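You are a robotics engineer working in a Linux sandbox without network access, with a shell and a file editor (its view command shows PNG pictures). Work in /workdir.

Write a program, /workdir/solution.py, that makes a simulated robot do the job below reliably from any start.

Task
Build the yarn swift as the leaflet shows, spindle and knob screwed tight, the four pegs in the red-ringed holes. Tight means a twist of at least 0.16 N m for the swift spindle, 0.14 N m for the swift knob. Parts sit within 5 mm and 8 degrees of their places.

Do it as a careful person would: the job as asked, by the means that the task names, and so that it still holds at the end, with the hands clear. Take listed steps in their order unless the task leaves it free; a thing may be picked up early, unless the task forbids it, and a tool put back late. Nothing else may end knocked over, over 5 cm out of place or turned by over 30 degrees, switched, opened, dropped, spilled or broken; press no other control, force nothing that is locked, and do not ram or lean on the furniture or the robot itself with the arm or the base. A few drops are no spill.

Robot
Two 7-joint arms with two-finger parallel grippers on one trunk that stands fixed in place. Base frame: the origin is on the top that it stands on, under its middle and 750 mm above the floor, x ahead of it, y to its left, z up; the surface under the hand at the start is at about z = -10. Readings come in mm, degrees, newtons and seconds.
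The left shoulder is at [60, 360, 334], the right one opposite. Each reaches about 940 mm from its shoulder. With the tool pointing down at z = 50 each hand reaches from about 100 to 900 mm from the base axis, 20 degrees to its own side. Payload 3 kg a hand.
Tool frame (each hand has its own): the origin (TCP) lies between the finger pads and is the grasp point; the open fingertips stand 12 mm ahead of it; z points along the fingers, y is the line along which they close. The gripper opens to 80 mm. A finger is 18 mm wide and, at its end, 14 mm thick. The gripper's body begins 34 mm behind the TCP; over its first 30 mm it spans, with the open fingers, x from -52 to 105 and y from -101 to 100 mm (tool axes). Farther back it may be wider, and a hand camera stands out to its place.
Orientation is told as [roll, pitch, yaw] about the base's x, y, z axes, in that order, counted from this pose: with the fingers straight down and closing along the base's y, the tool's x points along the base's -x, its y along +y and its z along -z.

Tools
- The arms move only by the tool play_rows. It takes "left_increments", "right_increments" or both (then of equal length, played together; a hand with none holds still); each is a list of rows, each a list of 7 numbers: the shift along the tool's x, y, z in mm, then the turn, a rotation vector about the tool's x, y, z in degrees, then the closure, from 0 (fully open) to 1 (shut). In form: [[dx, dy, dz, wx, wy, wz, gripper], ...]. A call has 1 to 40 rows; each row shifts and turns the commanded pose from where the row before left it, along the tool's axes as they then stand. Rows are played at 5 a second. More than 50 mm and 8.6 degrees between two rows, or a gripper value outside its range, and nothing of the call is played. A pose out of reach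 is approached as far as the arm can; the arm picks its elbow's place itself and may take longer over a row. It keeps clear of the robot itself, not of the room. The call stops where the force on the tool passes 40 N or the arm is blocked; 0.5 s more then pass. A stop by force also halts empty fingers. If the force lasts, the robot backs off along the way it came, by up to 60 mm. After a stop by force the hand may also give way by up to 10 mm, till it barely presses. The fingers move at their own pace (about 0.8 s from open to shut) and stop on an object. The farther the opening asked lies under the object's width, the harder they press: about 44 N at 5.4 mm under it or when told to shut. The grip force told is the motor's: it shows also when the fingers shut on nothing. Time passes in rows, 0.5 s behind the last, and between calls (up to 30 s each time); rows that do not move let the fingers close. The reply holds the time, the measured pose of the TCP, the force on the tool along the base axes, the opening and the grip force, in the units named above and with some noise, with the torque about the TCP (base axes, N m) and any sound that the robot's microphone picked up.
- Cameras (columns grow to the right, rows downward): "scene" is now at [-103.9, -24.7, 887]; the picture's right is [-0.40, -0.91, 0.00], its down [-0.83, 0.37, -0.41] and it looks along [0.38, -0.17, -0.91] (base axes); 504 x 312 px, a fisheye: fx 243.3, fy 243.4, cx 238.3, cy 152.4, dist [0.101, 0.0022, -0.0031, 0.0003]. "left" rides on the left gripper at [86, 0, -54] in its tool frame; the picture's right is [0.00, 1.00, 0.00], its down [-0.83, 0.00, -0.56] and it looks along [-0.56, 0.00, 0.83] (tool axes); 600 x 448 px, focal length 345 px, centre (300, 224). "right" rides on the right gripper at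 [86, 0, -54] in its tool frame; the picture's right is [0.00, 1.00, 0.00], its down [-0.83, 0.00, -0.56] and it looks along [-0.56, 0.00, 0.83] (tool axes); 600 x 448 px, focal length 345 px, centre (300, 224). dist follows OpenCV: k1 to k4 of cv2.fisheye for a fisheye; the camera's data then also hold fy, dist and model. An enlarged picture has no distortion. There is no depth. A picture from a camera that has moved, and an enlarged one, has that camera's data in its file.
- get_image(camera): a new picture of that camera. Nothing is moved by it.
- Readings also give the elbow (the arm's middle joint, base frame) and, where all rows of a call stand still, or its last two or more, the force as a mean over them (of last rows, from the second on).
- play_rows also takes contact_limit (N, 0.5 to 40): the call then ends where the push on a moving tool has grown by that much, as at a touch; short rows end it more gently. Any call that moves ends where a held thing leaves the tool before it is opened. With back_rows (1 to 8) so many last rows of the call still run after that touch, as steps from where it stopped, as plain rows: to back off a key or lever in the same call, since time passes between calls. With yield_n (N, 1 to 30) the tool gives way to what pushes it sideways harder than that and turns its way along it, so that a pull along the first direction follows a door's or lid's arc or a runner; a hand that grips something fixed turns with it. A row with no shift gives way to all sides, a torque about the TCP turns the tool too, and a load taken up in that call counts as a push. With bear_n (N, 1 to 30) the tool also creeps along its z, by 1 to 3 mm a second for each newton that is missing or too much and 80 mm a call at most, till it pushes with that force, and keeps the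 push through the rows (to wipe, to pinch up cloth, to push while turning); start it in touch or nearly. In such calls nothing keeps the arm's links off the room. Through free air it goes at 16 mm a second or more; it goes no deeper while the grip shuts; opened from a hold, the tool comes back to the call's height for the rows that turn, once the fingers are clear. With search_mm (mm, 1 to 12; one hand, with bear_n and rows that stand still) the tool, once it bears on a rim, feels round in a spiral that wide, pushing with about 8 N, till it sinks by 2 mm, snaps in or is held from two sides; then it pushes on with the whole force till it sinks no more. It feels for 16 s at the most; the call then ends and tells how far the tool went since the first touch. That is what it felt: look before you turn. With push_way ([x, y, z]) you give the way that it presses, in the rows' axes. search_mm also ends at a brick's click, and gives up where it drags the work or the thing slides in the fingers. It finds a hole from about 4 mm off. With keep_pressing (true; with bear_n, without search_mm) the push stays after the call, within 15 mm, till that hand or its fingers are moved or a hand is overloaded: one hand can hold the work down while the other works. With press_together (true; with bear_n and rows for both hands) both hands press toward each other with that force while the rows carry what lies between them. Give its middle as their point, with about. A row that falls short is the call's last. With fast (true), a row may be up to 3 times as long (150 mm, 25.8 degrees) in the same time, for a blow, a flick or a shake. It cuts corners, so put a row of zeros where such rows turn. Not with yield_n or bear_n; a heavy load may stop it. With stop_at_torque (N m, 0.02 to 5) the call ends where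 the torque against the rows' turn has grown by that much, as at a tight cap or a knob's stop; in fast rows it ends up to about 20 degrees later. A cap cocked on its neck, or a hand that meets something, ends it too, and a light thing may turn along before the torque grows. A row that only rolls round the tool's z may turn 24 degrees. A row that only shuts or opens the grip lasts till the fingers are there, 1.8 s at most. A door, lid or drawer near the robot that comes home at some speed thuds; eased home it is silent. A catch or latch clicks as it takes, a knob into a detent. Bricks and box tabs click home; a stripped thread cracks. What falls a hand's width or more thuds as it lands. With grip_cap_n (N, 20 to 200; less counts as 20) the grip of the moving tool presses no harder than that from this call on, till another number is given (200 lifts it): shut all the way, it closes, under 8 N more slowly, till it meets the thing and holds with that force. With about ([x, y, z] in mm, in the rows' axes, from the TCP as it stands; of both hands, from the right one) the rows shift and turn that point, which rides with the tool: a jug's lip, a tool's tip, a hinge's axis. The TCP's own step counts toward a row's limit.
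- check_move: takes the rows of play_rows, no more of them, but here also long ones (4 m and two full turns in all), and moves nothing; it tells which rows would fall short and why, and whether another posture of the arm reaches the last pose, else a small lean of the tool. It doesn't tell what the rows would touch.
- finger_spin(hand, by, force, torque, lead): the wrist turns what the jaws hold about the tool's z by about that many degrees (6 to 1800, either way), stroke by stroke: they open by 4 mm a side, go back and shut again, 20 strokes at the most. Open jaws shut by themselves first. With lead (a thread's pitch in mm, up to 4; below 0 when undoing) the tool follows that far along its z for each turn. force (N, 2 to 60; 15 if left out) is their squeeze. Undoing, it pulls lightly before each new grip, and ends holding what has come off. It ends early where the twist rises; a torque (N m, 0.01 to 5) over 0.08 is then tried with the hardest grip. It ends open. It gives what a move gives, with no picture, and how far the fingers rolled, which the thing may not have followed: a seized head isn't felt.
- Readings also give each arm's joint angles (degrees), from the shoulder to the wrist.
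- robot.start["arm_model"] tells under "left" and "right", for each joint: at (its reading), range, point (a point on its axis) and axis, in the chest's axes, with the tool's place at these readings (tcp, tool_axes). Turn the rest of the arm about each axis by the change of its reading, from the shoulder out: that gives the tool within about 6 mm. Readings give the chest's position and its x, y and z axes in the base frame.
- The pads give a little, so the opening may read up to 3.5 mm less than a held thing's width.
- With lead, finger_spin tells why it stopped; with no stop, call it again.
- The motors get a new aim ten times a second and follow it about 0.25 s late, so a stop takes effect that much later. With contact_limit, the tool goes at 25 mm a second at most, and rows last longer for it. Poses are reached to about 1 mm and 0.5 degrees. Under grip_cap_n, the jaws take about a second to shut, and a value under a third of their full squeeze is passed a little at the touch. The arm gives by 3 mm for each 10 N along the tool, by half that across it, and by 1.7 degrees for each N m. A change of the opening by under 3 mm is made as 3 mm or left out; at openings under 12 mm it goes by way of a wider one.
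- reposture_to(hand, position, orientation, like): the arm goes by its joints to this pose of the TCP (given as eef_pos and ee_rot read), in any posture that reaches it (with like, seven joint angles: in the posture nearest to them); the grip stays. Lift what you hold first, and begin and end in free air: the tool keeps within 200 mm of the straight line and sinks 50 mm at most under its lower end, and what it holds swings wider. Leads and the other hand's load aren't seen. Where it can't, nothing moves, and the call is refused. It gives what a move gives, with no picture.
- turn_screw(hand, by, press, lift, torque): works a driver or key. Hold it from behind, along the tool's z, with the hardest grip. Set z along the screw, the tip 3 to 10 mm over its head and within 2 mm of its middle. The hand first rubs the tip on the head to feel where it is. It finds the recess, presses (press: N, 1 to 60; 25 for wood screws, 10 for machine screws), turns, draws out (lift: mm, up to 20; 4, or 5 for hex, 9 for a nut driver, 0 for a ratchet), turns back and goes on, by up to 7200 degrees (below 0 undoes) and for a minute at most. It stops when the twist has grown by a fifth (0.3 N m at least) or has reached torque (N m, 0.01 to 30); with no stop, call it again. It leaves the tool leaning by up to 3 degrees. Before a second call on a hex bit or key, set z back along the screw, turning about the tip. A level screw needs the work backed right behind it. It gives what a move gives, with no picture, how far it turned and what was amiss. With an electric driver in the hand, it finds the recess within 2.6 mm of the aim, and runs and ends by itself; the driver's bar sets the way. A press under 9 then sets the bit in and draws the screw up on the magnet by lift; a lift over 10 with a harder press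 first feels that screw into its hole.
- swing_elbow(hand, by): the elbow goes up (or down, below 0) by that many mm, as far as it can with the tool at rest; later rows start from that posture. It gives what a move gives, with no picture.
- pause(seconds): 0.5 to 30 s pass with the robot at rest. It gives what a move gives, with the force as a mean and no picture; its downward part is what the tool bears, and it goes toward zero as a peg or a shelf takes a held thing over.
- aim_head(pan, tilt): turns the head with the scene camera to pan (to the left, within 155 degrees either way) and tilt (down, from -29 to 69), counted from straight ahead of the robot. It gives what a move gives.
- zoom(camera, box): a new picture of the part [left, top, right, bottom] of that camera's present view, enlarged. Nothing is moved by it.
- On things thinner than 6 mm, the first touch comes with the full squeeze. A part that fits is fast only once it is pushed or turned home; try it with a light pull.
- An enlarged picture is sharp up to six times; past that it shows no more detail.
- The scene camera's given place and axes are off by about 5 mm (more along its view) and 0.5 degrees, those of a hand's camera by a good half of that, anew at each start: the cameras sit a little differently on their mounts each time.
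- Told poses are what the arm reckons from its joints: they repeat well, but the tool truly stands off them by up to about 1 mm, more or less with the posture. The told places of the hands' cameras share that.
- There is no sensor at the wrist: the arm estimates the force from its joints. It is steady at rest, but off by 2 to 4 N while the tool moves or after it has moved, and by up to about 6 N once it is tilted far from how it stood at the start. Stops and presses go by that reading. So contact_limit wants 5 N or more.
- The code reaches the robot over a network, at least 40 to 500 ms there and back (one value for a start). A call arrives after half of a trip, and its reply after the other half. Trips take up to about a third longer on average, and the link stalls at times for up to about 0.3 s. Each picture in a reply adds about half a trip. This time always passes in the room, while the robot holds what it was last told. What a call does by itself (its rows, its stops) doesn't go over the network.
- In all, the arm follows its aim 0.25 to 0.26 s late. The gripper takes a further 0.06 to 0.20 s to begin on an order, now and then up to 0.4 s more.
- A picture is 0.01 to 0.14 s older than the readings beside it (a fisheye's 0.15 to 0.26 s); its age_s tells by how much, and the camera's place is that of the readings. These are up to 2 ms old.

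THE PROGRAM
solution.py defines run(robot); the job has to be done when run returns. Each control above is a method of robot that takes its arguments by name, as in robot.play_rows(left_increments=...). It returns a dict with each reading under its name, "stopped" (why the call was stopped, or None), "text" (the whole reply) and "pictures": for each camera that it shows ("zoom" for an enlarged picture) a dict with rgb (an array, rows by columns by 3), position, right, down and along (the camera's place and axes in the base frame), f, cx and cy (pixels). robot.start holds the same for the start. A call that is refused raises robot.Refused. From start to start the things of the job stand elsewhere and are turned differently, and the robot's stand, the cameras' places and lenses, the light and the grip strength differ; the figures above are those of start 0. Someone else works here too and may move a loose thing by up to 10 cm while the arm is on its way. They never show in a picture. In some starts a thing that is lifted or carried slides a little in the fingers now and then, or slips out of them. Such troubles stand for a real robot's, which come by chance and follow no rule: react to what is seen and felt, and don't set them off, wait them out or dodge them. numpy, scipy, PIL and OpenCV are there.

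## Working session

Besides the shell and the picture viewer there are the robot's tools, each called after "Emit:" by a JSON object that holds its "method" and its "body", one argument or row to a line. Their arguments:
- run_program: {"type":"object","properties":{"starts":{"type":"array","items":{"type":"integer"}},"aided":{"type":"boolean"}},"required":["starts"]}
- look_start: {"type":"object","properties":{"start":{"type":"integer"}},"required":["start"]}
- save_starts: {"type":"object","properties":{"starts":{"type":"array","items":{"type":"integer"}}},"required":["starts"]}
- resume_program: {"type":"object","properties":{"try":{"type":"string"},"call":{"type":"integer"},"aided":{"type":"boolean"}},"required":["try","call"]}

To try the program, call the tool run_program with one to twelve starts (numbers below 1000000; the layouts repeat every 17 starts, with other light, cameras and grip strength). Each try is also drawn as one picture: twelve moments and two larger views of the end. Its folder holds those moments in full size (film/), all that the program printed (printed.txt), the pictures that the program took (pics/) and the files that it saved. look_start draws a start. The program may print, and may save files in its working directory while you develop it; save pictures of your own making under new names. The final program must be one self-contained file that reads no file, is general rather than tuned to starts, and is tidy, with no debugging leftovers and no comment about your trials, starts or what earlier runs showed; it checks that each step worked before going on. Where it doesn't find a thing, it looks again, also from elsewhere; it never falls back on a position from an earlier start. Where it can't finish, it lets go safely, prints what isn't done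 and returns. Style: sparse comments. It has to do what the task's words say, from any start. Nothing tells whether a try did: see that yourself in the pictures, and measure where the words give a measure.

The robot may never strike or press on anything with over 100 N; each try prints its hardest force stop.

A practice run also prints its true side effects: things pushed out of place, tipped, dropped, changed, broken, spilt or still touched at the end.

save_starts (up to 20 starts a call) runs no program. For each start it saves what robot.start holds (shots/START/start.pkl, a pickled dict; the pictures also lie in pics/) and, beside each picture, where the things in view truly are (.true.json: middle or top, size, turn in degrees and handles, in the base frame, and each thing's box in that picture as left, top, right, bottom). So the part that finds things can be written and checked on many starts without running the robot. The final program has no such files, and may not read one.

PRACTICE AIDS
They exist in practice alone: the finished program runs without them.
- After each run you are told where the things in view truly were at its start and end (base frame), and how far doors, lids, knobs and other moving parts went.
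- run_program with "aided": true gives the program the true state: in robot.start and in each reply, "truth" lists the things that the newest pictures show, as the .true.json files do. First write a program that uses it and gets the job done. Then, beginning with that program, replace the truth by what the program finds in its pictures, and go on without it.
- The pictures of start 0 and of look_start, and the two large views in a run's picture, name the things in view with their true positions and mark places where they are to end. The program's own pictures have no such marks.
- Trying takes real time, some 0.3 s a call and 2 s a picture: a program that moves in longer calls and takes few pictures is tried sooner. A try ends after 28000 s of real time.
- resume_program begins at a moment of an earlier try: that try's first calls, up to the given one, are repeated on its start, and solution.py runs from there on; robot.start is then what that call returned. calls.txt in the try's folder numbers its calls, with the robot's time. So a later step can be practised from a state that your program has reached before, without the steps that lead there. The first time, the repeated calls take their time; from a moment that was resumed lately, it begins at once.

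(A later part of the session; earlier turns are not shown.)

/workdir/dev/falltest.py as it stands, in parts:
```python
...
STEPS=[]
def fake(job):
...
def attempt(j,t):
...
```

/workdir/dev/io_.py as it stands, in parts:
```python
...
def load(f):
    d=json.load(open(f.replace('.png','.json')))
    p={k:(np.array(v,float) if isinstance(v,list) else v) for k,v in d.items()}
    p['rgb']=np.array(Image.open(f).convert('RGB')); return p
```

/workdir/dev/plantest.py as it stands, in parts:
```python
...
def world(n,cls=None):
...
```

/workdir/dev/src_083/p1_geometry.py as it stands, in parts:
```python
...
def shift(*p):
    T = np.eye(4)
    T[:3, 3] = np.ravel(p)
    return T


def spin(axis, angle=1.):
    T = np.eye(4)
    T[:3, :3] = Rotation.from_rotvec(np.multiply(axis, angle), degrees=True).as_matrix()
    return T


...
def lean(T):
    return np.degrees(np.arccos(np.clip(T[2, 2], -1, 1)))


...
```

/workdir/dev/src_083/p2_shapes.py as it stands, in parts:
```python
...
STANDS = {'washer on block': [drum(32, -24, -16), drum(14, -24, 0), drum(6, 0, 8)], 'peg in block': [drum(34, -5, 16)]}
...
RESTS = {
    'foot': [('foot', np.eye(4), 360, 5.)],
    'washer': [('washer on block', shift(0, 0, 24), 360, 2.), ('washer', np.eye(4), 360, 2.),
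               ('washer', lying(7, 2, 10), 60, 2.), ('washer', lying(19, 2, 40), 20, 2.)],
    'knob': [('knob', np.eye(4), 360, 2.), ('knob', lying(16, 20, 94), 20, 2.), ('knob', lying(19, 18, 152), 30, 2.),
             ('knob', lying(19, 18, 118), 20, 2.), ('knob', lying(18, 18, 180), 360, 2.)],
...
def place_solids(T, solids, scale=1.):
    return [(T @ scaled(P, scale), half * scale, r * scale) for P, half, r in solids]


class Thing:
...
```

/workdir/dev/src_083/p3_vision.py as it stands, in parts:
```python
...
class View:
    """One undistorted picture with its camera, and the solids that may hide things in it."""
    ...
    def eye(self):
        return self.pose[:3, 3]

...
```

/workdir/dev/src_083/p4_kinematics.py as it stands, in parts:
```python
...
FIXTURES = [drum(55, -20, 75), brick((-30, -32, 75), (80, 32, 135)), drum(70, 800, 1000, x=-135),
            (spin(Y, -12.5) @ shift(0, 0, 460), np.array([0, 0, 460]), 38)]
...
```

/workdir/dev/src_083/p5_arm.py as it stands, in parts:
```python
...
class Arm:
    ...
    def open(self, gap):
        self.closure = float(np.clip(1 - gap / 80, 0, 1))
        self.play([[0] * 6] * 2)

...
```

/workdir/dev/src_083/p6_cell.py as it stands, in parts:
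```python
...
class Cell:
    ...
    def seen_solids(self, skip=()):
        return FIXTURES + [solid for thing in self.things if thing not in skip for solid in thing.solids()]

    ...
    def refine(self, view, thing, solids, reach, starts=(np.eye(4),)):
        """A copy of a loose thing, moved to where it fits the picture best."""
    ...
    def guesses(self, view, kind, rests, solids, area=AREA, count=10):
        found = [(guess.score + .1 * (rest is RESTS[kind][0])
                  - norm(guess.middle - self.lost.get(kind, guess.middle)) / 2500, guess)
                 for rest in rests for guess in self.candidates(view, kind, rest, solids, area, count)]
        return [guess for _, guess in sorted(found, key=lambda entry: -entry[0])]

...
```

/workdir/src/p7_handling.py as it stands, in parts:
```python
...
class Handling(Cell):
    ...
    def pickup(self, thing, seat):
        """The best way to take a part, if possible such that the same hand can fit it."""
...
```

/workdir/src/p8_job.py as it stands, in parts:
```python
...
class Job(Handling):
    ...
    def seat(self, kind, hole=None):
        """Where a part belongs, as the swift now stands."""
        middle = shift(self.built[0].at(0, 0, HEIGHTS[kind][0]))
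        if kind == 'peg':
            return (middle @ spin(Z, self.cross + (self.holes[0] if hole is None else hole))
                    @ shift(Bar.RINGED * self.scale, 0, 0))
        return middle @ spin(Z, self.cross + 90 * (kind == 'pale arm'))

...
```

View /tmp/s.png

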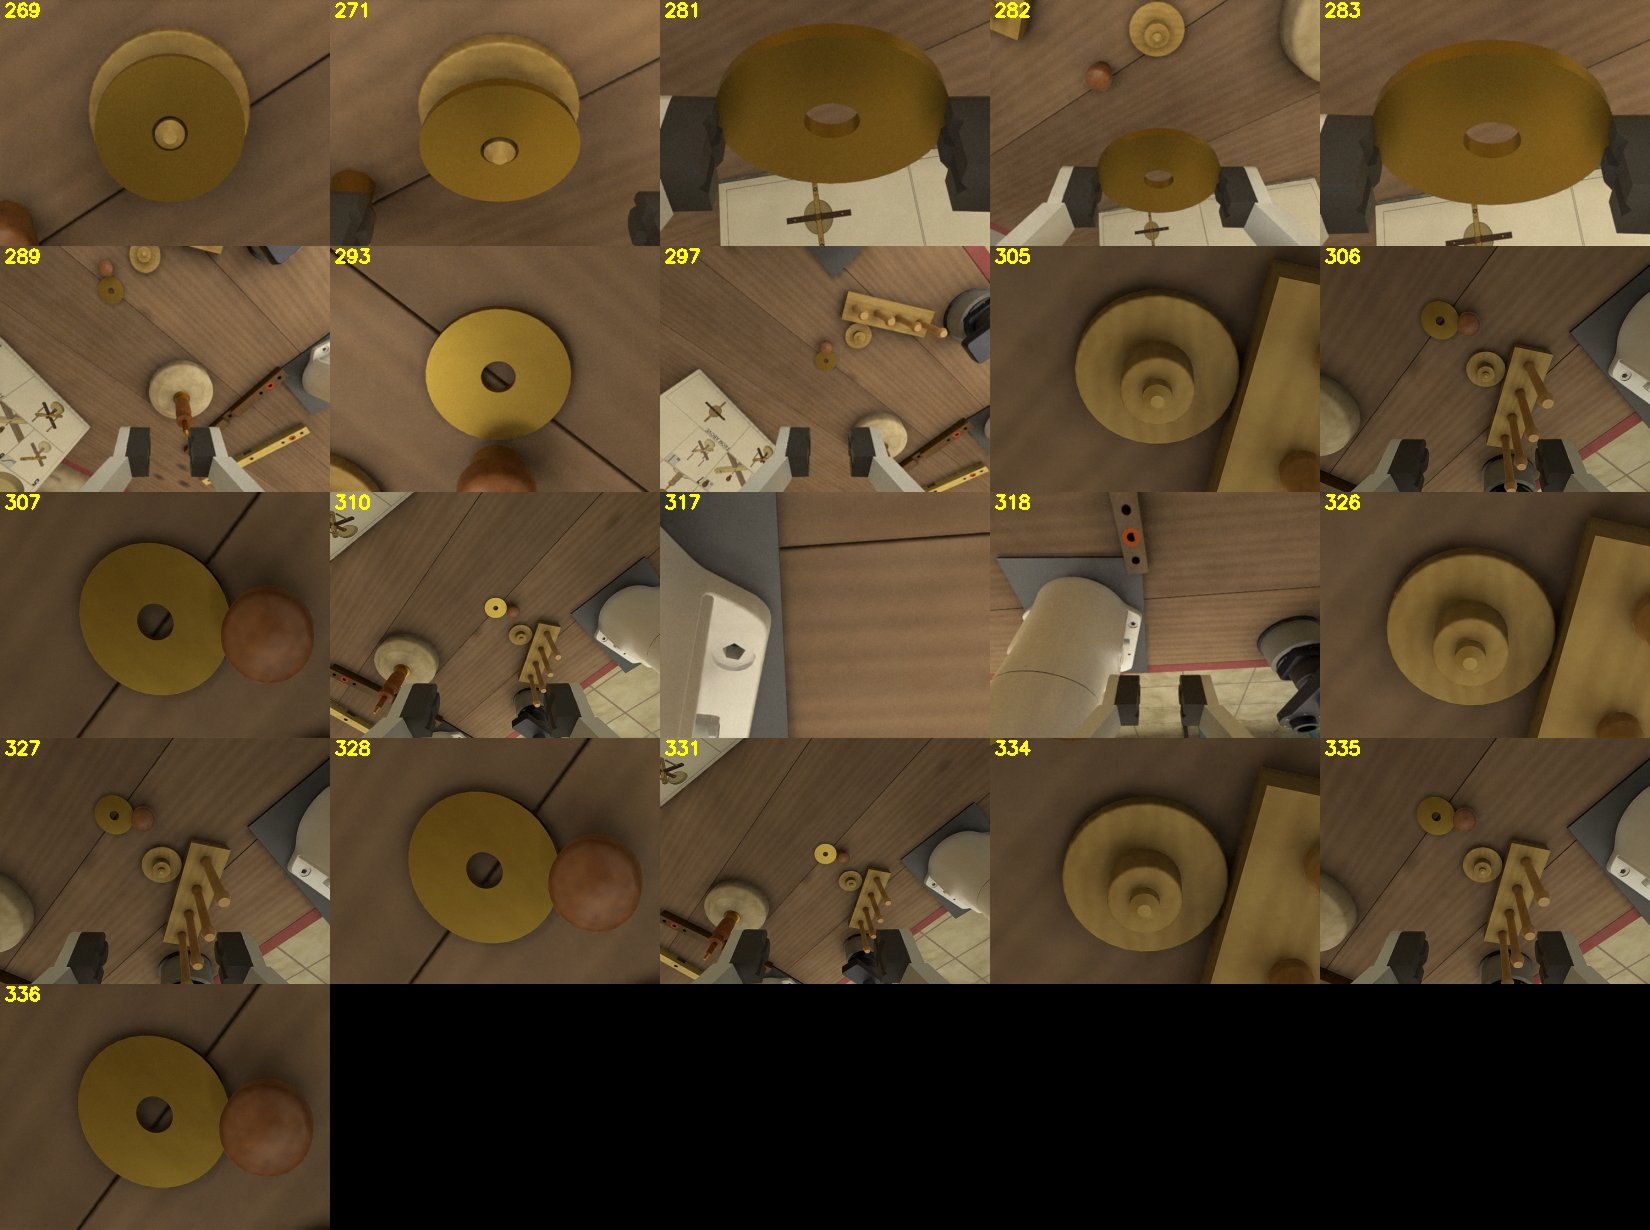

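```bash
cd /workdir && cat src/p2_shapes.py src/p4_kinematics.py; cat dev/plantest.py dev/aid.py dev/fall.sh
```

```text
# ---------------------------------------------------------------- shapes, at the kit's nominal size

def circle(radius, height, step, x=0.):
    a = np.linspace(0, 2 * np.pi, max(12, int(2 * np.pi * radius / step)), endpoint=False)
    cos, sin = np.cos(a), np.sin(a)
    return np.stack([x + radius * cos, radius * sin, height + 0 * a, -sin, cos, 0 * a], 1)


def stroke(a, b, step):
    a, way = np.array(a, float), np.subtract(b, a)
    count = max(1, int(round(norm(way) / step)))
    t = (np.arange(count)[:, None] + .5) / count
    return np.hstack([a + t * way, np.tile(unit(way), (count, 1))])


class Shape:
    """Gives its edges as rows of a point and a direction."""

    def edges(self, eye, step):
        edges = np.vstack(self.outline(eye, step))
        rays = edges[:, None, :3] + unit(eye - edges[:, None, :3]) * np.geomspace(.6, 130, 30)[:, None]
        return edges[~self.holds(*np.moveaxis(rays, -1, 0)).any(1)]


class Turned(Shape):
    """A turned part. Its profile lists radius, height and whether a line shows there."""

    def __init__(self, profile, solids, rings=()):
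        self.r, self.h, self.line = np.array([(0, profile[0][1], 0), *profile, (0, profile[-1][1], 0)]).T
        self.solids, self.rings = solids, rings

    def holds(self, x, y, z):
        return np.hypot(x, y) < np.interp(z, self.h + 1e-4 * np.arange(len(self.h)), self.r) - .25

    def outline(self, eye, step):
        r, h, dr, dh = self.r, self.h, np.diff(self.r), np.diff(self.h)
        parts = [circle(*ring, step) for ring in self.rings]
        for i in range(1, len(r) - 1):
            ring = circle(r[i], h[i], step)
            reach = ring[:, :2] @ eye[:2] / r[i] - r[i]
            below, above = (dh[k] * reach > dr[k] * (eye[2] - h[i]) for k in (i - 1, i))
            parts.append(ring[(below != above) | (below & (self.line[i] > 0))])
            if dh[i] > 0:
                cos = (r[i] + dr[i] / dh[i] * (eye[2] - h[i])) / max(norm(eye[:2]), 1e-6)
                for a in np.arctan2(eye[1], eye[0]) + np.arccos(cos) * np.array([-1, 1]) if abs(cos) < 1 else ():
                    parts.append(stroke(*[(r[k] * np.cos(a), r[k] * np.sin(a), h[k]) for k in (i, i + 1)], step))
        return parts


class Bar(Shape):
    """An arm of the swift, along x, with its notch up or down."""
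    HOLES, RINGED, THICK = (110, 140, 170), 140, 22.
    solids = [brick((-190, -15, 0), (190, 15, 22))]

    def __init__(self, notch_up):
        self.notch_up = notch_up

    def holds(self, x, y, z):
        notch = (abs(x) < 16) & ((z > 10.7) if self.notch_up else (z < 11.3))
        return (abs(x) < 189.7) & (abs(y) < 14.7) & (z > .3) & (z < 21.7) & ~notch

    def outline(self, eye, step):
        back, face = (0, 22) if self.notch_up else (22, 0)
        parts = [circle(6.5, z, step / 2) for z in (11, back)]
        for s in (-1, 1):
            parts += [circle(5.5, z, step / 2, s * x) for x in self.HOLES for z in (0, 22)]
            parts += [circle(10.5, 22, step / 2, s * self.RINGED),
                      stroke((-190, s * 15, back), (190, s * 15, back), step * 3),
                      stroke((-15, s * 15, 11), (15, s * 15, 11), step),
                      stroke((s * 17, -15, face), (s * 17, 15, face), step)]
            parts += [stroke((s * 190, -15, z), (s * 190, 15, z), step) for z in (0, 22)]
            for y in (-15, 15):
                parts += [stroke((s * 17, y, face), (s * 190, y, face), step * 3),
                          stroke((s * 15.2, y, 11), (s * 16, y, face), step),
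                          stroke((s * 190, y, 0), (s * 190, y, 22), step)]
        return parts


class Tent(Shape):
    """The leaflet: its front edge lies along x and it leans back toward y."""
    solids = [(shift(0, 79, 131) @ spin(X, 60), np.array([218, 160, 12]), 0.), brick((-218, 142, 0), (218, 200, 262))]

    def holds(self, x, y, z):
        return z < -1

    def outline(self, eye, step):
        corners = [(-213, 0, 2), (213, 0, 2), (213, 151, 268), (-213, 151, 268)]
        facing = dot(unit(eye), [0, -.87, .49]) > .55
        return [stroke(corners[i - 1], corners[i], step) for i in range(4)] if facing else [np.zeros((0, 6))]


TOP = np.array([465., 745., 0.])
PEG_TOP = [(9, 16, 1), (9, 21, 0), (6.5, 29, 0), (6.5, 99.8, 0), (9.3, 108.1, 0), (6, 116, 1)]
PEG_SOLIDS = [drum(9, 16, 24), drum(6.5, 0, 116), drum(9.3, 104, 114)]
STANDS = {'washer on block': [drum(32, -24, -16), drum(14, -24, 0), drum(6, 0, 8)], 'peg in block': [drum(34, -5, 16)]}
SHAPES = {
    'foot': Turned([(83, 0, 0), (84.9, 1.7, 0), (84.8, 31, 0), (81.8, 36, 0), (60.6, 49.7, 0), (21.8, 52.3, 1),
                    (21.8, 55.7, 1), (4.9, 56, 0), (4.9, 67, 0), (4.2, 67.7, 0), (3.9, 69.8, 1)],
                   [drum(85, 0, 38), drum(70, 0, 48), drum(22, 0, 55), drum(5, 0, 70)]),
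    'spindle': Turned([(16, 0, 1), (16, 16, 1), (18, 24.8, 0), (18, 60, 0), (13.1, 68.2, 0), (18, 78, 0),
                       (18, 85.2, 1), (5.9, 85.3, 0), (5.9, 113.2, 1), (4, 113.4, 0), (4, 123.5, 0), (3.3, 125, 1)],
                      [drum(18, 0, 85), drum(6, 0, 125)]),
    'washer': Turned([(28, 0, 1), (28, 4, 1)], [drum(28, 0, 4)], rings=[(6.5, 4)]),
    'washer on block': Turned([(31.3, -24, 0), (32, -23.2, 0), (32, -16.6, 0), (31, -16, 0), (14, -16, 0), (14, 0, 0),
                               (28, 0, 1), (28, 4, 1)], [drum(28, 0, 4)] + STANDS['washer on block'], rings=[(6.5, 4)]),
    'knob': Turned([(11, 0, 1), (11, 13, 0), (15.9, 17.1, 0), (15.9, 28.7, 0), (14.3, 31.7, 0), (6, 36, 0)],
                   [drum(11, 0, 36), drum(16, 15, 33)], rings=[(4.3, 0)]),
    'peg': Turned([(3.5, 0, 0), (5, 2.5, 0), (5, 16, 0)] + PEG_TOP, PEG_SOLIDS),
    'peg in block': Turned(PEG_TOP, PEG_SOLIDS + STANDS['peg in block']),
    'ring': Turned([(10.5, 21.9, 0), (10.5, 22, 1)], [], rings=[(5.6, 22)]),
    'dark arm': Bar(notch_up=True),
    'pale arm': Bar(notch_up=False),
    'leaflet': Tent(),
}


def lying(height, middle, tilt=90):
    return shift(0, 0, height) @ spin(Y, tilt) @ shift(0, 0, -middle)


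# The ways in which a thing can rest on the table, the usual one first:
# its shape, its pose, the step of the turns to try, and the slack of the search.
RESTS = {
    'foot': [('foot', np.eye(4), 360, 5.)],
    'washer': [('washer on block', shift(0, 0, 24), 360, 2.), ('washer', np.eye(4), 360, 2.),
               ('washer', lying(7, 2, 10), 60, 2.), ('washer', lying(19, 2, 40), 20, 2.)],
    'knob': [('knob', np.eye(4), 360, 2.), ('knob', lying(16, 20, 94), 20, 2.), ('knob', lying(19, 18, 152), 30, 2.),
             ('knob', lying(19, 18, 118), 20, 2.), ('knob', lying(18, 18, 180), 360, 2.)],
    'spindle': [('spindle', lying(18, 55), 7.5, 3.), ('spindle', np.eye(4), 360, 2.)],
    'peg': [('peg in block', shift(0, 0, 5), 360, 1.6), ('peg', lying(9.2, 58), 6, 2.5),
            ('peg', lying(21, 58, 104), 6, 2.5), ('peg', shift(0, 0, 21), 360, 1.6)],
    'leaflet': [('leaflet', np.eye(4), 5, 12.)],
}
for _kind in ('dark arm', 'pale arm'):
    RESTS[_kind] = [(_kind, shift(-Bar.RINGED, 0, 0), 2, 3.), (_kind, shift(0, 11, 15) @ spin(X, 90), 180, 2.5),
                    (_kind, shift(0, 0, 22) @ spin(X, 180), 360, 2.5)]


def scaled(T, scale):
    return shift(T[:3, 3] * (scale - 1)) @ T


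def place_solids(T, solids, scale=1.):
    return [(T @ scaled(P, scale), half * scale, r * scale) for P, half, r in solids]


class Thing:
    def __init__(self, kind, form, pose, scale, score=0.):
        self.kind, self.form, self.pose, self.scale, self.score = kind, form, pose, scale, score
        self.paleness, self.misses, self.socket = 0., 0, None

    def moved(self, move, score=0.):
        growth = norm(move[:3, 0])
        return Thing(self.kind, self.form, move @ self.pose / [growth, growth, growth, 1], self.scale * growth, score)

    @property
    def shape(self):
        return SHAPES[self.form]

    @property
    def is_bar(self):
        return isinstance(self.shape, Bar)

    @property
    def spot(self):
        return self.pose[:3, 3]

    @property
    def spine(self):
        return carry(self.pose, self.balls()[:, :3])

    @property
    def middle(self):
        return self.spine.mean(0)

    @property
    def heights(self):
        return np.vstack([self.edges(self.spot + 1e3 * side, 4) for side in (X, Y, Z)])[:, 2]

    def at(self, *point):
        return carry(self.pose, np.multiply(point, self.scale))

    def solids(self):
        return place_solids(self.pose, self.shape.solids, self.scale)

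    def edges(self, eye, step, move=np.eye(4)):
        T = move @ self.pose * [self.scale, self.scale, self.scale, 1]
        return carry_edges(T, self.shape.edges(carry(inv(T), eye), step))

    def balls(self):
        """Balls that cover it, in its own frame."""
        if isinstance(self.shape, Turned):
            radius, low, high = self.shape.r.max(), self.shape.h[0], self.shape.h[-1]
            end = min(radius, high - low) / 2
            balls = [(0, 0, z, radius) for z in np.linspace(low + end, high - end, 6)]
        else:
            balls = [(x, 0, 11, 19) for x in np.linspace(-178, 178, 15)]
        return np.column_stack([np.multiply(balls, self.scale), np.full(len(balls), 25)])


# ---------------------------------------------------------------- the robot's body

SIDES = {'left': 1, 'right': -1}
LOWEST = np.array([-164, -99, -164, 6, -164, -33, -209.])
HIGHEST = np.array([164, 99, 164, 174, 164, 179, 119.])
STROKE = {1: (100., -190.), -1: (-190., 100.)}
REST = np.array([50., -45, 0, 95, 0, 130, -45])
UPPER_ARM, ELBOW, FOREARM, WRIST, HAND = 316., 82.5, 384., 88., 207.
FIXTURES = [drum(55, -20, 75), brick((-30, -32, 75), (80, 32, 135)), drum(70, 800, 1000, x=-135),
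            (spin(Y, -12.5) @ shift(0, 0, 460), np.array([0, 0, 460]), 38)]
for _y in (-360, 360):
    FIXTURES += [brick((-100, _y - 95, -20), (150, _y + 95, 5)), drum(64, 0, 390, 60, _y),
                 brick((-25, _y - 5, 0), (60, _y + 5, 130), 70)]
# What each arm's own control keeps it out of: the two bases and the mast.
KEEP_OUT = {side: [brick((-25, 360 * side, 0), (60, 360 * side, 160), 102), drum(107.5, 0, 165, 60, -360 * side),
                   brick((-25, -360 * side, 0), (60, -360 * side, 160), 102),
                   (spin(Y, -12.5) @ shift(0, 0, 620), np.array([0, 0, 300]), 62)] for side in (1, -1)}
# A ball is a middle, a radius and the room wanted round it.
HAND_BALLS = np.array(
    [(0, y, z, 21, 25) for y in range(-81, 82, 27) for z in (-55, -78)]
    + [(-34, 0, -66, 21, 25), (48, 0, -66, 22, 25), (87, 0, -58, 27, 25)]
    + [(0, y, -125, 30, 25) for y in (-55, 55)] + [(0, 0, z, 48, 30) for z in (-130, -175, -225)], float)
LINK_BALLS = 10
ROLLING_BALLS = np.array([(87 * np.cos(a), 87 * np.sin(a), -62, 29, 35) for a in np.radians(range(0, 360, 24))])


def finger_balls(gap):
    return np.array([(0, side * (gap / 2 + out), z, r, 10) for side in (-1, 1)
                     for out, z, r in ((7, 4, 8.5), (9, -10, 10.5), (13, -25, 13))])


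def finger_solids(gap):
    return [brick((-x, side * (gap / 2 + out) - out, low), (x, side * (gap / 2 + out) + out, high))
            for side in (-1, 1) for x, out, low, high in ((9.5, 7.7, -6, 12.7), (10, 10, -18, -6), (11, 14, -45, -18))]


def pad_edges(gap):
    """The edges of the dark finger pads that the hand's camera sees, in the tool's frame."""
    lines = [((8.8, 2, 9.6), (8.8, 8, 9.6)), ((8.8, 9.36, -4), (8.8, 9.36, 8)), ((8.8, 2, -5.46), (8.8, 6, -5.46)),
             ((7, 8.17, -5.46), (-7, 8.17, -5.46)), ((-8.7, 1.5, -5.46), (-8.7, 6.5, -5.46))]
    return np.vstack([stroke(*(np.add(line, (0, gap / 2, 0)) * (1, side, 1)), .6)
                      for line in lines for side in (-1, 1)])


def place_balls(T, balls):
    middles = carry(T, balls[:, :3])
    return np.concatenate([middles, np.broadcast_to(balls[:, 3:], middles.shape[:-1] + (2,))], -1)


def ball_solids(balls):
    return [drum(r, z - .8 * r, z + .8 * r, x, y) for x, y, z, r, _ in balls]


def ball_distance(balls, others):
    """Room between each ball's middle and the nearest of the other balls."""
    return (norm(balls[..., :, None, :3] - others[..., None, :, :3], axis=-1) - others[..., None, :, 3]).min(-1)


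def outward(point):
    """The level direction away from the nearer shoulder."""
    return unit(np.array([point[0] - 60, point[1] - np.copysign(360, point[1]), 0]))


def turned(v, axis, angle):
    a = np.radians(angle)[:, None]
    return v * np.cos(a) + np.cross(axis, v) * np.sin(a) + axis * dot(axis, v)[:, None] * (1 - np.cos(a))


def signed_angle(a, b, axis):
    return np.degrees(np.arctan2(dot(np.cross(a, b), axis), dot(a, b)))


class Linkage:
    """Kinematics of one arm, for many postures at once."""

    def __init__(self, side):
        self.shoulder = np.array([60., 360. * side, 334.])
        self.sense = np.array([-side, 1] * 3 + [-side], float)

    def chain(self, q):
        """A point on each joint's axis, the axes, and the tool's pose."""
        q = np.atleast_2d(q) * self.sense
        axes = [np.tile(Y, (len(q), 1)), np.tile(Z, (len(q), 1))]
        for angle in q.T:
            axes.append(turned(axes[-2], axes[-1], angle))
        _, a1, a2, a3, a4, a5, a6, z, y = axes
        shoulder = self.shoulder + 0 * a1
        elbow = shoulder + UPPER_ARM * a3 + ELBOW * np.cross(a4, a3)
        wrist = elbow + FOREARM * a5 - ELBOW * np.cross(a4, a5)
        flange = wrist - WRIST * np.cross(a6, z)
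        tool = np.tile(np.eye(4), (len(q), 1, 1))
        tool[:, :3] = np.stack([np.cross(y, z), y, z, flange + HAND * z], -1)
        return (np.stack([shoulder] * 3 + [elbow, wrist, wrist, flange], 1),
                np.stack([a1, a2, a3, a4, a5, a6, z], 1), tool)

    def balls(self, q):
        """Balls that cover the links, the shoulder's two first, and the tool's pose."""
        points, axes, tool = self.chain(q)
        joint, along, offset, radius = np.array([
            (0, 1, -65, 60), (0, 1, 65, 60), (0, 2, 220, 62), (3, 3, -45, 62), (3, 3, 45, 62),
            (4, 4, -290, 62), (4, 4, -210, 62), (4, 4, -130, 62), (4, 5, -50, 55), (4, 5, 50, 55)]).T
        middle = points[:, joint] + axes[:, along] * offset[:, None]
        return np.dstack([middle, radius + 0 * middle[..., 0], 40 + 0 * middle[..., 0]]), tool

    def postures(self, T, step=2.):
        """All postures that put the tool at T, stepping through the last joint."""
        q7 = np.tile(np.arange(LOWEST[6], HIGHEST[6], step) * self.sense[6], 2)
        branch = np.repeat([1, -1], len(q7) // 2)
        x, y, z, p = T[:3].T
        cos, sin = np.cos(np.radians(q7))[:, None], np.sin(np.radians(q7))[:, None]
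        x6, a6 = cos * x - sin * y, sin * x + cos * y
        span = p - HAND * z + WRIST * x6 - self.shoulder
        a, b = UPPER_ARM * FOREARM - ELBOW ** 2, (UPPER_ARM + FOREARM) * ELBOW
        with np.errstate(invalid='ignore'):
            stretch = (dot(span, span) - UPPER_ARM ** 2 - FOREARM ** 2) / 2 - ELBOW ** 2
            q4 = np.arctan2(b, a) + np.arccos(stretch / np.hypot(a, b))
            cos, sin = np.cos(q4)[:, None], np.sin(q4)[:, None]
            ahead = UPPER_ARM * cos + ELBOW * sin + FOREARM
            q6 = np.arctan2(-dot(span, x6), span @ z) + branch * np.arccos(
                ahead[:, 0] / np.hypot(dot(span, x6), span @ z))
        a5 = np.cos(q6)[:, None] * z - np.sin(q6)[:, None] * x6
        across = (span - ahead * a5) / (ELBOW * cos - UPPER_ARM * sin - ELBOW)
        a4, a3 = np.cross(a5, across), cos * a5 - sin * across
        found = []
        for way in (1, -1):
            q1 = np.arctan2(way * a3[:, 1], way * a3[:, 0])
            a2 = np.stack([-np.sin(q1), np.cos(q1), 0 * q1], 1)
            found.append(np.stack([
                np.degrees(q1), way * np.degrees(np.arccos(np.clip(a3[:, 2], -1, 1))),
                signed_angle(a2, a4, a3), np.degrees(q4), signed_angle(a4, a6, a5),
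                (np.degrees(q6) + 90) % 360 - 90, q7], 1))
        q = np.vstack(found) * self.sense
        return q[((q > LOWEST) & (q < HIGHEST)).all(1)]

    def follow(self, q, T):
        """The postures after a short move of the tool to T, and by how much they miss it."""
        for _ in range(3):
            points, axes, tool = self.chain(q)
            miss = np.hstack([(T[:3, 3] - tool[:, :3, 3]) / 300, np.radians(rotvec(T @ inv(tool)))])
            J = np.dstack([np.cross(axes, tool[:, None, :3, 3] - points) / 300, axes])
            step = J @ np.linalg.solve(np.swapaxes(J, 1, 2) @ J + 1e-4 * np.eye(6), miss[..., None])
            q = q + np.degrees(step[..., 0]) * self.sense
        return q, norm(miss, axis=1) * 300


def strain(q):
    """How awkward a posture is: elbow swung aside, or joints near their ends."""
    room = np.minimum(q - LOWEST, HIGHEST - q) - [6, 6, 6, 3, 6, 6, 6]
    cost = (abs(q) @ [.02, 0, .15, 0, .1, 0, 0]
            + 12 * (np.clip(1 - room / [25, 15, 25, 8, 25, 20, 25], 0, 1) ** 2).sum(-1))
    return cost + .15 * np.maximum(abs(q[..., 0]) - 100, 0) + np.where(room.min(-1) < 0, np.inf, 0)

exec(open('/workdir/dev/env.py').read()); exec(open('/workdir/dev/aid.py').read())
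def world(n,cls=None):
    r=Replay('021_start111'); c=(cls or Handling)(r); c.readings=r.shots[0]['readings']
    c.things,s=true_things(layout(n)); c.scale=s; foot=c.every('foot')[0]; c.table=foot.spot[2]; foot.pose=shift(foot.spot); c.built=[foot]; c.floor=c.table+140
    x,y,a=[(380,0,-3),(350,280,6),(280,60,-40),(360,140,6),(390,190,1),(350,245,6),(380,-235,4),(380,110,0),(380,40,-1),(410,70,-4),(390,60,-6),(350,190,-3),(400,60,1),(400,130,-3),(370,-70,1),(390,220,3),(400,140,-1)][n%17]
    c.top=shift(x,y,0)@spin(Z,a); c.walls=place_solids(c.top,WALLS)
    P=c.every('peg')
    while len(P)<4:
        P.append(P[-1].moved(shift(P[-1].spot-P[-2].spot))); c.things.append(P[-1])
    return c
if __name__=='__main__':
  for n in map(int,sys.argv[1:]):
    c=world(n); foot=c.built[0]; s=c.scale; t=time.time()
    def show(th,seats):
        o=c.pickup(th,seats)
        return ('%s%.0f/%d'%(o.arm.name[0].upper(),o.cost,[g.cost==o.grip.cost and np.allclose(g.pose,o.grip.pose) for g in grips(th)].index(True))).replace('/0','') if o.arm else 'NONE'
    out=[]
    for kind,h in (('spindle',60),('washer',141.3)):
        th=c.every(kind)[0]; seat=shift(foot.at(0,0,h)); out.append(show(th,seat)); th.pose=seat; th.form=kind; c.built.append(th)
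    print(n,foot.spot[:2],*out,end='')
    old=[(t_,t_.pose,t_.form) for t_ in c.things]
    for yaw in (0,30,60):
        out=[]
        for kind,h,a in (('dark arm',145.3,0),('pale arm',145.3,90),('knob',169.3,0)):
            th=c.every(kind)[0]; seat=shift(foot.at(0,0,h))@spin(Z,yaw+a); out.append(show(th,seat)); th.pose=seat
        for k,th in enumerate(c.every('peg')):
            seat=shift(foot.at(0,0,151.3))@spin(Z,yaw+90*k)@shift(140*s,0,0); out.append(show(th,seat)); th.pose=seat; th.form='peg'
        print(' |',*out,end='' if yaw<60 else ' %.0fs\n'%(time.time()-t))
        for t_,p,f in old: t_.pose=p; t_.form=f
def true_things(truth):
    """Poses from the practice truth."""
    out=[]; s=None
    for t in truth:
        if 'arm' in t['name'] and t['tilt']<3: s=t['size'][0]/380
    if s is None:
        s=[t['size'][0]/170 for t in truth if 'foot' in t['name']][0]
    for t in truth:
        n=t['name']; c=np.array(t['centre'],float)
        kind={'limestone swift foot':'foot','brass washer':'washer','dark swift arm':'dark arm','pale swift arm':'pale arm','skein peg':'peg','swift spindle':'spindle','swift knob':'knob','leaflet':'leaflet'}.get(n)
        if kind is None: continue
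        sh=SHAPES[kind]
        if kind=='leaflet':
            k=t['size'][0]/426
            out.append(Thing(kind,kind,shift(c[0],c[1],t['foot_top_z'][0])@spin(Z,t['yaw'])@shift(0,-t['size'][1]/2,0),k)); continue
        L=22 if 'arm' in kind else sh.h[-1]
        if t['tilt']>60 and 'arm' not in kind: T=shift(c)@spin(Z,t['yaw']+180)@spin(Y,90)@shift(0,0,-L*s/2)
        else: T=shift(c)@spin(Z,t['yaw'])@shift(0,0,-L*s/2)
        out.append(Thing(kind,{'washer':'washer on block','peg':'peg in block'}.get(kind,kind) if t['tilt']<20 and c[2]<100 else kind,T,s))
    return out,s
def layout(i):
    T={}
    for j in [i%17]+[k for k in (17,28,34,45,51,62) if k%17==i%17]:
        for f in sorted(glob.glob(f'/workdir/shots/{j}/pics/*.true.json')):
            for t in json.load(open(f))['things']:
                if not any(u['name']==t['name'] and norm(np.subtract(u['centre'],t['centre']))<10 for u in T.values()): T[len(T)]=t
    if i%17==10: T[99]=dict(name='leaflet',centre=[635,-274,116],size=[398,182,251],yaw=-108,tilt=0,foot_top_z=[-9,242])
    return list(T.values())

def spy_on(c):
    """Saves every enlarged picture with the readings beside it."""
    import os; os.makedirs('d',exist_ok=True)
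    call=c.call
    def spy(name,**k):
        r=call(name,**k); spy.calls+=1
        if 'truth' in r: spy.truth=r['truth']
        if name in('zoom','get_image'):
            p=dict(r['pictures']['zoom' if name=='zoom' else k['camera']]); p['rgb']=cv2.imencode('.png',p['rgb'])[1]
            pickle.dump(dict(pic=p,name=name,args=k,tag=spy.tag,readings={a:b for a,b in c.readings.items() if a not in('pictures','truth')},truth=r.get('truth')),open(f'd/{spy.calls:04d}.pkl','wb'))
        return r
    spy.calls=0; spy.tag=''; c.call=spy
    return spy
def shot(f):
    e=pickle.load(open(f,'rb')); e['pic']['rgb']=cv2.imdecode(e['pic']['rgb'],1); return e
class Replay:
    """Stands in for the robot: gives back the saved pictures of a collecting run in their order."""
    class Refused(Exception): pass
    def __init__(self,run):
        self.shots=[shot(f) for f in sorted(glob.glob(f'/workdir/runs/{run}/d/*.pkl'))]; self.i=0
        self.start=dict(pickle.load(open('/workdir/shots/0/start.pkl','rb')))
        self.truth=[e['truth'] for e in self.shots if e['name']=='get_image'][0]
    def cell(self):
        c=Cell(self); c.readings=self.shots[0]['readings']; c.park=lambda:None; return c
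    def aim_head(self,**k): return {}
    def next(self,key):
        self.i+=1; return {'pictures':{key:self.shots[self.i-1]['pic']}}
    def get_image(self,camera): return self.next(camera)
    def zoom(self,**k): return self.next('zoom')
def rgb_of(v):
    mix=np.array([[.33,.33,.33],[.8,-.8,0],[.3,.3,-.6]]); return np.clip(v.colours@inv(mix).T*115,0,255).astype(np.uint8)

def snapshot(self):
    return dict(things=[dict(vars(t)) for t in self.things],built=[self.things.index(t) for t in self.built],
        plain={k:v for k,v in vars(self).items() if k not in('robot','readings','things','built','arms','spy','call','leave_stand','mirages','threaded')},threaded=self.things.index(self.threaded) if self.threaded else None,
        readings={a:b for a,b in self.readings.items() if a not in('pictures','truth')},
        arms=[dict(mount=a.mount,mount_error=a.mount_error,hold=a.hold,closure=a.closure,trail=a.trail,grip=a.grip and tuple(a.grip),load=self.things.index(a.load) if a.load else None) for a in self.arms])
def restore(job,S):
    job.things=[]
    for d in S['things']:
        t=Thing.__new__(Thing); t.misses=0; t.socket=None; vars(t).update(d); job.things.append(t)
    job.built=[job.things[i] for i in S['built']]; vars(job).update(S['plain']); job.threaded=None if S.get('threaded') is None else job.things[S['threaded']]
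    for a,d in zip(job.arms,S['arms']):
        vars(a).update(d); a.grip=d['grip'] and Grip(*d['grip']); a.load=None if d['load'] is None else job.things[d['load']]
def state_at(run,call):
    """The job's state as the given call returned and just before the next one."""
    return pickle.load(open(glob.glob(f'/workdir/runs/{run}*/s/{call:04d}.pkl')[0],'rb'))
class Dead:
    class Refused(Exception): pass
    start=None
def offline(run,call):
    Dead.start=dict(pickle.load(open('/workdir/shots/0/start.pkl','rb')))
    job=Job(Dead()); S=state_at(run,call); restore(job,S); job.readings=S['readings']; return job
def overview_of(f):
    import os
    fs=[g for g in sorted(glob.glob(os.path.dirname(f)+'/*.pkl')) if g>=f][:8]
    R=Replay.__new__(Replay); R.shots=[shot(g) for g in fs]; R.i=0; R.start=dict(pickle.load(open('/workdir/shots/0/start.pkl','rb')))
    c=R.cell(); return c,c.overview()
export OMP_NUM_THREADS=1 OPENBLAS_NUM_THREADS=1
python dev/falltest.py all "range(0,17,2)" "$1" "$2" > /tmp/g0.txt 2>&1 &
python dev/falltest.py all "range(1,17,2)" "$1" "$2" > /tmp/g1.txt 2>&1; wait
cat /tmp/g[01].txt | awk '{k=$3" "($4%2?"far":"near"); n[k]++; if($1=="FAIL")f[k]++} END{for(k in n)print k,f[k]+0"/"n[k]}' | sort | tr '\n' ';'
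```

```bash
cd /workdir && cat > dev/state309.py <<'EOF'
__name__='x'; exec(open('/workdir/dev/falltest.py').read())
np.set_printoptions(precision=1,suppress=True,linewidth=200)
d='/workdir/runs/092_start309'
calls=[int(l.split()[0]) for l in open(d+'/calls.txt') if l.split()[-1]=='zoom']
fs=dict(zip(calls,sorted(glob.glob(d+'/pics/*_zoom.json'),key=lambda f:int(f.split('/')[-1].split('_')[0]))))
def pic(f):
    p=json.load(open(f)); p['rgb']=np.array(Image.open(f[:-4]+'png').convert('RGB')); return p
def make():
    j=world(309,Job); fake(j)
    s=.93; z0=-4.4; j.scale,j.table,j.floor=s,z0,z0+140
    foot=Thing('foot','foot',shift(357,127,z0),s); j.built=[foot]
    j.built.append(Thing('spindle','spindle',j.seat('spindle'),s))
    j.things=j.built+[Thing('peg','peg in block',shift(x,y,z0+5*s),s) for x,y in ((90,-72),(116,-111),(141,-150),(167,-189))]
    j.things+=[Thing('dark arm','dark arm',shift(319,285,z0)@spin(Z,6),s),Thing('pale arm','pale arm',shift(368,454,z0)@spin(Z,-5),s),Thing('knob','knob',shift(281,-147,z0),s),
       Thing('leaflet','leaflet',shift(671,-177,z0)@spin(Z,-104)@shift(0,-91,0),.94)]
    j.stands=place_solids(shift(272,-65,z0+24*s),STANDS['washer on block'],s)
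    return j
if __name__=='x' and not sys.argv[1:]:
  for wide,close in ((289,293),(306,307),(327,328),(335,336)):
    j=make(); j.lost['washer']=np.array([290,-80,0.])
    g=j.guesses(View(pic(fs[wide]),np.eye(4),FIXTURES),'washer',RESTS['washer'],j.seen_solids())
    print([(t.form,t.middle,round(t.score,2),round(lean(t.pose))) for t in g[:4]])
    g=min(g,key=lambda t:norm(t.middle-[300,-115,0]) // 30)
    t=j.refine(View(pic(fs[close]),np.eye(4),FIXTURES),g,j.seen_solids(),7)
    print(t.form,t.middle,t.score,lean(t.pose)); j.things.append(t)
    print(' pickup',j.pickup(t,j.seat('washer')).cost); st,j.stands=j.stands,[]
    print(' without the block',j.pickup(t,j.seat('washer')).cost); j.stands=st
    print(' ',attempt(j,t),STEPS)
EOF
python -B dev/state309.py
```

```text
[('washer', array([ 207.7, -134.3,   13.4]), np.float64(0.41), 38), ('washer', array([ 198.7, -132. ,   -3.2]), np.float64(0.41), 10), ('washer', array([ 203.9, -133.4,    3.3]), np.float64(0.36), 15)]
washer [ 207.7 -134.3   13.4] 0.0 37.62435335290922
 pickup inf
 without the block inf
  True ['not_be_reached', 'SHOVED', 'not_be_reached', 'L2']
[('washer', array([ 299.9, -140.9,    2.1]), np.float64(0.75), 6), ('washer', array([ 299.8, -141. ,    2.4]), np.float64(0.72), 5), ('washer', array([ 206.5, -130.3,    7.1]), np.float64(0.42), 40), ('washer', array([ 198.7, -139.9,    8.7]), np.float64(0.41), 39)]
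washer [ 299.8 -141.5    4.1] 0.644987807577535 4.181317600048747
 pickup inf
 without the block inf
  None ['not_be_reached']
[('washer', array([ 300.1, -140.9,    1.6]), np.float64(0.71), 5), ('washer', array([ 300.1, -140.8,    1.4]), np.float64(0.7), 5), ('washer', array([ 202.9, -139.5,   15.4]), np.float64(0.53), 35), ('washer', array([ 199.7, -137.5,    7.7]), np.float64(0.46), 17)]
washer [ 299.8 -142.     4.7] 0.6383686781685883 3.024806019215132
 pickup 5.254824195943314
 without the block 4.542663438512488
  True ['L0']
[('washer', array([ 299.9, -140.7,    1.6]), np.float64(0.73), 5), ('washer', array([ 299.9, -140.6,    1.3]), np.float64(0.73), 6), ('washer', array([ 202.4, -139.1,   14.3]), np.float64(0.52), 31), ('washer', array([ 206.1, -133.5,   11.2]), np.float64(0.46), 33)]
washer [ 299.9 -141.6    4.1] 0.6255334469329618 3.5508590752050426
 pickup inf
 without the block inf
  None ['not_be_reached']
```

```bash
cd /workdir && cat dev/drops.py && cat dev/ed.py && cat src/p3_vision.py | sed -n 1,140p
```

```text
"""Practice only: opens the jaws once during the lift, to rehearse finding a part again."""
DROPS={}; ASIDE=6
def with_drops(chance):
    take=Job.take
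    def t(self,thing,option):
        arm=option.arm; dice=DROPS.setdefault('dice',np.random.default_rng(int(abs(self.table)*1e6)))
        close=self.leave_stand
        def c(*a):
            close(*a)
            if arm.load and thing.kind not in DROPS and DROPS.setdefault(thing.kind,dice.random()<chance.get(thing.kind,0)):
                up=arm.trail[0]-arm.tool[:3,3]; arm.move(shift(arm.trail.pop()-arm.tool[:3,3])@arm.tool,15)
                arm.move(shift((arm.trail[0]-arm.tool[:3,3])*.35+dice.normal(0,ASIDE,3)*[1,1,0])@arm.tool,15); log('GAP let go',thing.kind)
                T=arm.tool
                if thing.kind=='knob': arm.move(T@spin(Y,40))
                arm.open(arm.gap+12); arm.shut(GRIP_CAP); arm.move(T)
        self.leave_stand=c
        try: take(self,thing,option)
        finally: del self.leave_stand
    Job.take=t
def edit(f,*pairs):
    import glob
    f=f if '/' in f else glob.glob(f'/workdir/src/{f}*.py')[0]
    s=open(f).read()
    for p in pairs:
        if len(p)==2:
            assert s.count(p[0])==1,(f,p[0],s.count(p[0])); s=s.replace(*p)
        else:
            a=s.index(p[0]); b=s.index(p[1],a) if p[1] else len(s); s=s[:a]+p[2]+s[b:]
    open(f,'w').write(s)

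# ---------------------------------------------------------------- seeing

class View:
    """One undistorted picture with its camera, and the solids that may hide things in it."""

    def __init__(self, picture, correction=np.eye(4), blockers=()):
        self.pose = correction @ frame(picture['position'], picture['along'], np.array(picture['right']))
        self.f, self.middle = picture['f'], np.array([picture['cx'], picture['cy']]) - .5
        mix = np.array([[.33, .33, .33], [.8, -.8, 0], [.3, .3, -.6]], np.float32)
        colours = picture['rgb'].astype(np.float32) @ mix.T
        self.colours = colours / (np.median(colours[..., 0]) / 2 + 55)
        self.size = np.array(colours.shape[1::-1])
        self.blockers, self.fields = list(blockers), {}

    @property
    def eye(self):
        return self.pose[:3, 3]

    def pixels(self, points, pose=None):
        p = carry(inv(self.pose if pose is None else pose), points)
        return self.middle + self.f * p[..., :2] / np.maximum(p[..., 2:], 1)

    def frames(self, points, margin=3):
        uv = self.pixels(points)
        return ((uv > margin) & (uv < self.size - 1 - margin)).all(-1)

    def pixel_size(self, point):
        return max(dot(point - self.eye, self.pose[:3, 2]), 40) / self.f

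    def normals(self, edges):
        along = self.pixels(edges[:, :3] + .1 * edges[:, 3:]) - self.pixels(edges[:, :3])
        return unit(along[:, ::-1] * [1, -1])

    def sample(self, pixels, sigma):
        """The blurred colours at an array of pixels."""
        flat = pixels.reshape(-1, 2)
        low = np.clip(flat.min(0) - 3 * sigma - 1, 0, self.size - 2).astype(int)
        high = np.clip(flat.max(0) + 3 * sigma + 2, low + 2, self.size).astype(int)
        patch = cv2.GaussianBlur(self.colours[low[1]:high[1], low[0]:high[0]], (0, 0), sigma)
        grid = np.float32(pixels - low).reshape(-1, *pixels.shape[-2:])
        return cv2.remap(patch, grid, None, cv2.INTER_LINEAR,
                         borderMode=cv2.BORDER_REPLICATE).reshape(*pixels.shape[:-1], 3)

    def field(self, spread):
        """The direction of the edges round each pixel, as a vector of twice their angle."""
        spread = 2 ** (round(2 * np.log2(spread)) / 2)
        if spread not in self.fields:
            sigma, uu, vv, uv = max(.7, spread / 3), 0, 0, 0
            for channel in cv2.split(self.colours):
                smooth = cv2.GaussianBlur(channel, (0, 0), sigma)
                du, dv = (cv2.Sobel(smooth, -1, *way, scale=sigma / 8) for way in ((1, 0), (0, 1)))
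                uu, vv, uv = uu + du * du, vv + dv * dv, uv + du * dv
            field = np.dstack([uu - vv, 2 * uv]) / (uu + vv + .02 ** 2 + 3 * np.median(uu + vv))[..., None]
            self.fields = dict([*self.fields.items()][-2:])
            self.fields[spread] = cv2.GaussianBlur(field, (0, 0), spread)
        return self.fields[spread]

    def hides(self, points, solids):
        way, hidden = unit(self.eye - points), np.zeros(len(points), bool)
        far, t = .8 * norm(self.eye - points, axis=1), np.full(len(points), 1.5)
        for _ in range(24):
            room = solid_distance(points + way * np.minimum(t, far)[:, None], solids)
            hidden |= room < -.3
            t += np.maximum(room, 1.5 + .02 * t)
        return hidden

    def expected_edges(self, thing, solids, move=np.eye(4)):
        edges = thing.edges(self.eye, np.clip(7 * self.pixel_size(thing.spot), 1, 4), move)
        edges = edges[self.frames(edges[:, :3])]
        return edges[~self.hides(edges[:, :3], self.blockers + solids)] if len(edges) else edges

    def colour(self, points):
        """Median brightness, redness and yellowness at those of the points that are in the picture."""
        points = points[self.frames(points)]
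        return np.median(self.sample(self.pixels(points), 1), axis=0) if len(points) else np.zeros(3)

    def nearest_edges(self, edges, reach):
        """For each expected edge point: how far aside a real edge runs, and how clear that is."""
        step = max(1., reach / 6)
        offsets = np.arange(-int(reach / step) - 2, int(reach / step) + 3) * step
        normal = self.normals(edges)[:, None]
        spots = self.pixels(edges[:, :3])[:, None] + normal * offsets[:, None]
        along = 1.5 * step * normal[..., ::-1] * [1, -1]
        left, middle, right = self.sample(np.stack([spots - along, spots, spots + along]), .7 * step)
        strip = (left + middle + right) / 3
        slope = norm(strip[:, 2:] - strip[:, :-2], axis=-1) / 2
        before, peak, after = slope[:, :-2], slope[:, 1:-1], slope[:, 2:]
        sharp = (peak >= before) & (peak > after) & (peak > norm(right - left, axis=-1)[:, 2:-2] / 2)
        aside = offsets[2:-2] + step * (after - before) / np.maximum(2 * (2 * peak - before - after), 1e-6)
        best = np.arange(len(edges)), (sharp * np.sqrt(peak) * np.exp(-(offsets[2:-2] / reach) ** 2)).argmax(1)
        clear = (sharp * peak ** 2 / (peak ** 2 + .018 ** 2))[best]
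        return np.where(clear > 0, aside[best], 0), clear


def ring_and_wood(view, holes, scale):
    """The colours just round some holes and a little farther out."""
    return [view.colour(np.vstack([hole + circle(radius * scale, 0, 3)[:, :3] for hole in holes]))
            for radius in (8.2, 13)]


def redness(view, hole, scale):
    ring, wood = ring_and_wood(view, [hole], scale)
    return (ring[1] - ring[2]) / (ring[0] + .2) - (wood[1] - wood[2]) / (wood[0] + .2)


def paleness(view, bar):
    ring, wood = ring_and_wood(view, [bar.at(x, 0, Bar.THICK) for x in (-Bar.RINGED, Bar.RINGED)], bar.scale)
    return (wood[0] + .05) / (ring[0] + .05)


def nudge(pivot, x):
    """A small move (shift, rotation vector and perhaps growth) given in the frame `pivot`."""
    return pivot @ shift(x[:3]) @ spin(x[3:6]) @ np.diag([1 + sum(x[6:])] * 3 + [1]) @ inv(pivot)


def solve(observe, spread, reach):
    """Finds the numbers x, expected at 0 +- spread, that lay the model's edges on the pictures' edges.

    observe(x) lists (view, edges, project), where project(x) gives those edges' pixels.
    Returns x and the share of the expected edges that was seen.
    """
    spread = np.array(spread, float)
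    free, x = np.flatnonzero(spread), np.zeros(len(spread))
    for window in reach * np.array([1, .7, .45, .25, .1, 0]):
        terms = []
        for view, edges, project in observe(x):
            if len(edges) < 6:
                continue
            size = view.pixel_size(edges[:, :3].mean(0))
            pixels = max(window / size, 2.5, .6 / size)
            aside, clear = view.nearest_edges(edges, pixels)
            normal, here = view.normals(edges), project(x)
            J = np.stack([dot(project(x + .001 * np.eye(len(x))[i]) - here, normal) / .001 for i in free], 1)
            terms.append(np.column_stack([aside, clear, np.full(len(edges), pixels / 3.5),
                                          np.full(len(edges), min(1, 40 / len(edges))), J]))
        if not terms:
            return x, 0.
        terms = np.vstack(terms)
        (aside, clear, noise, share), J = terms.T[:4], terms[:, 4:]
```

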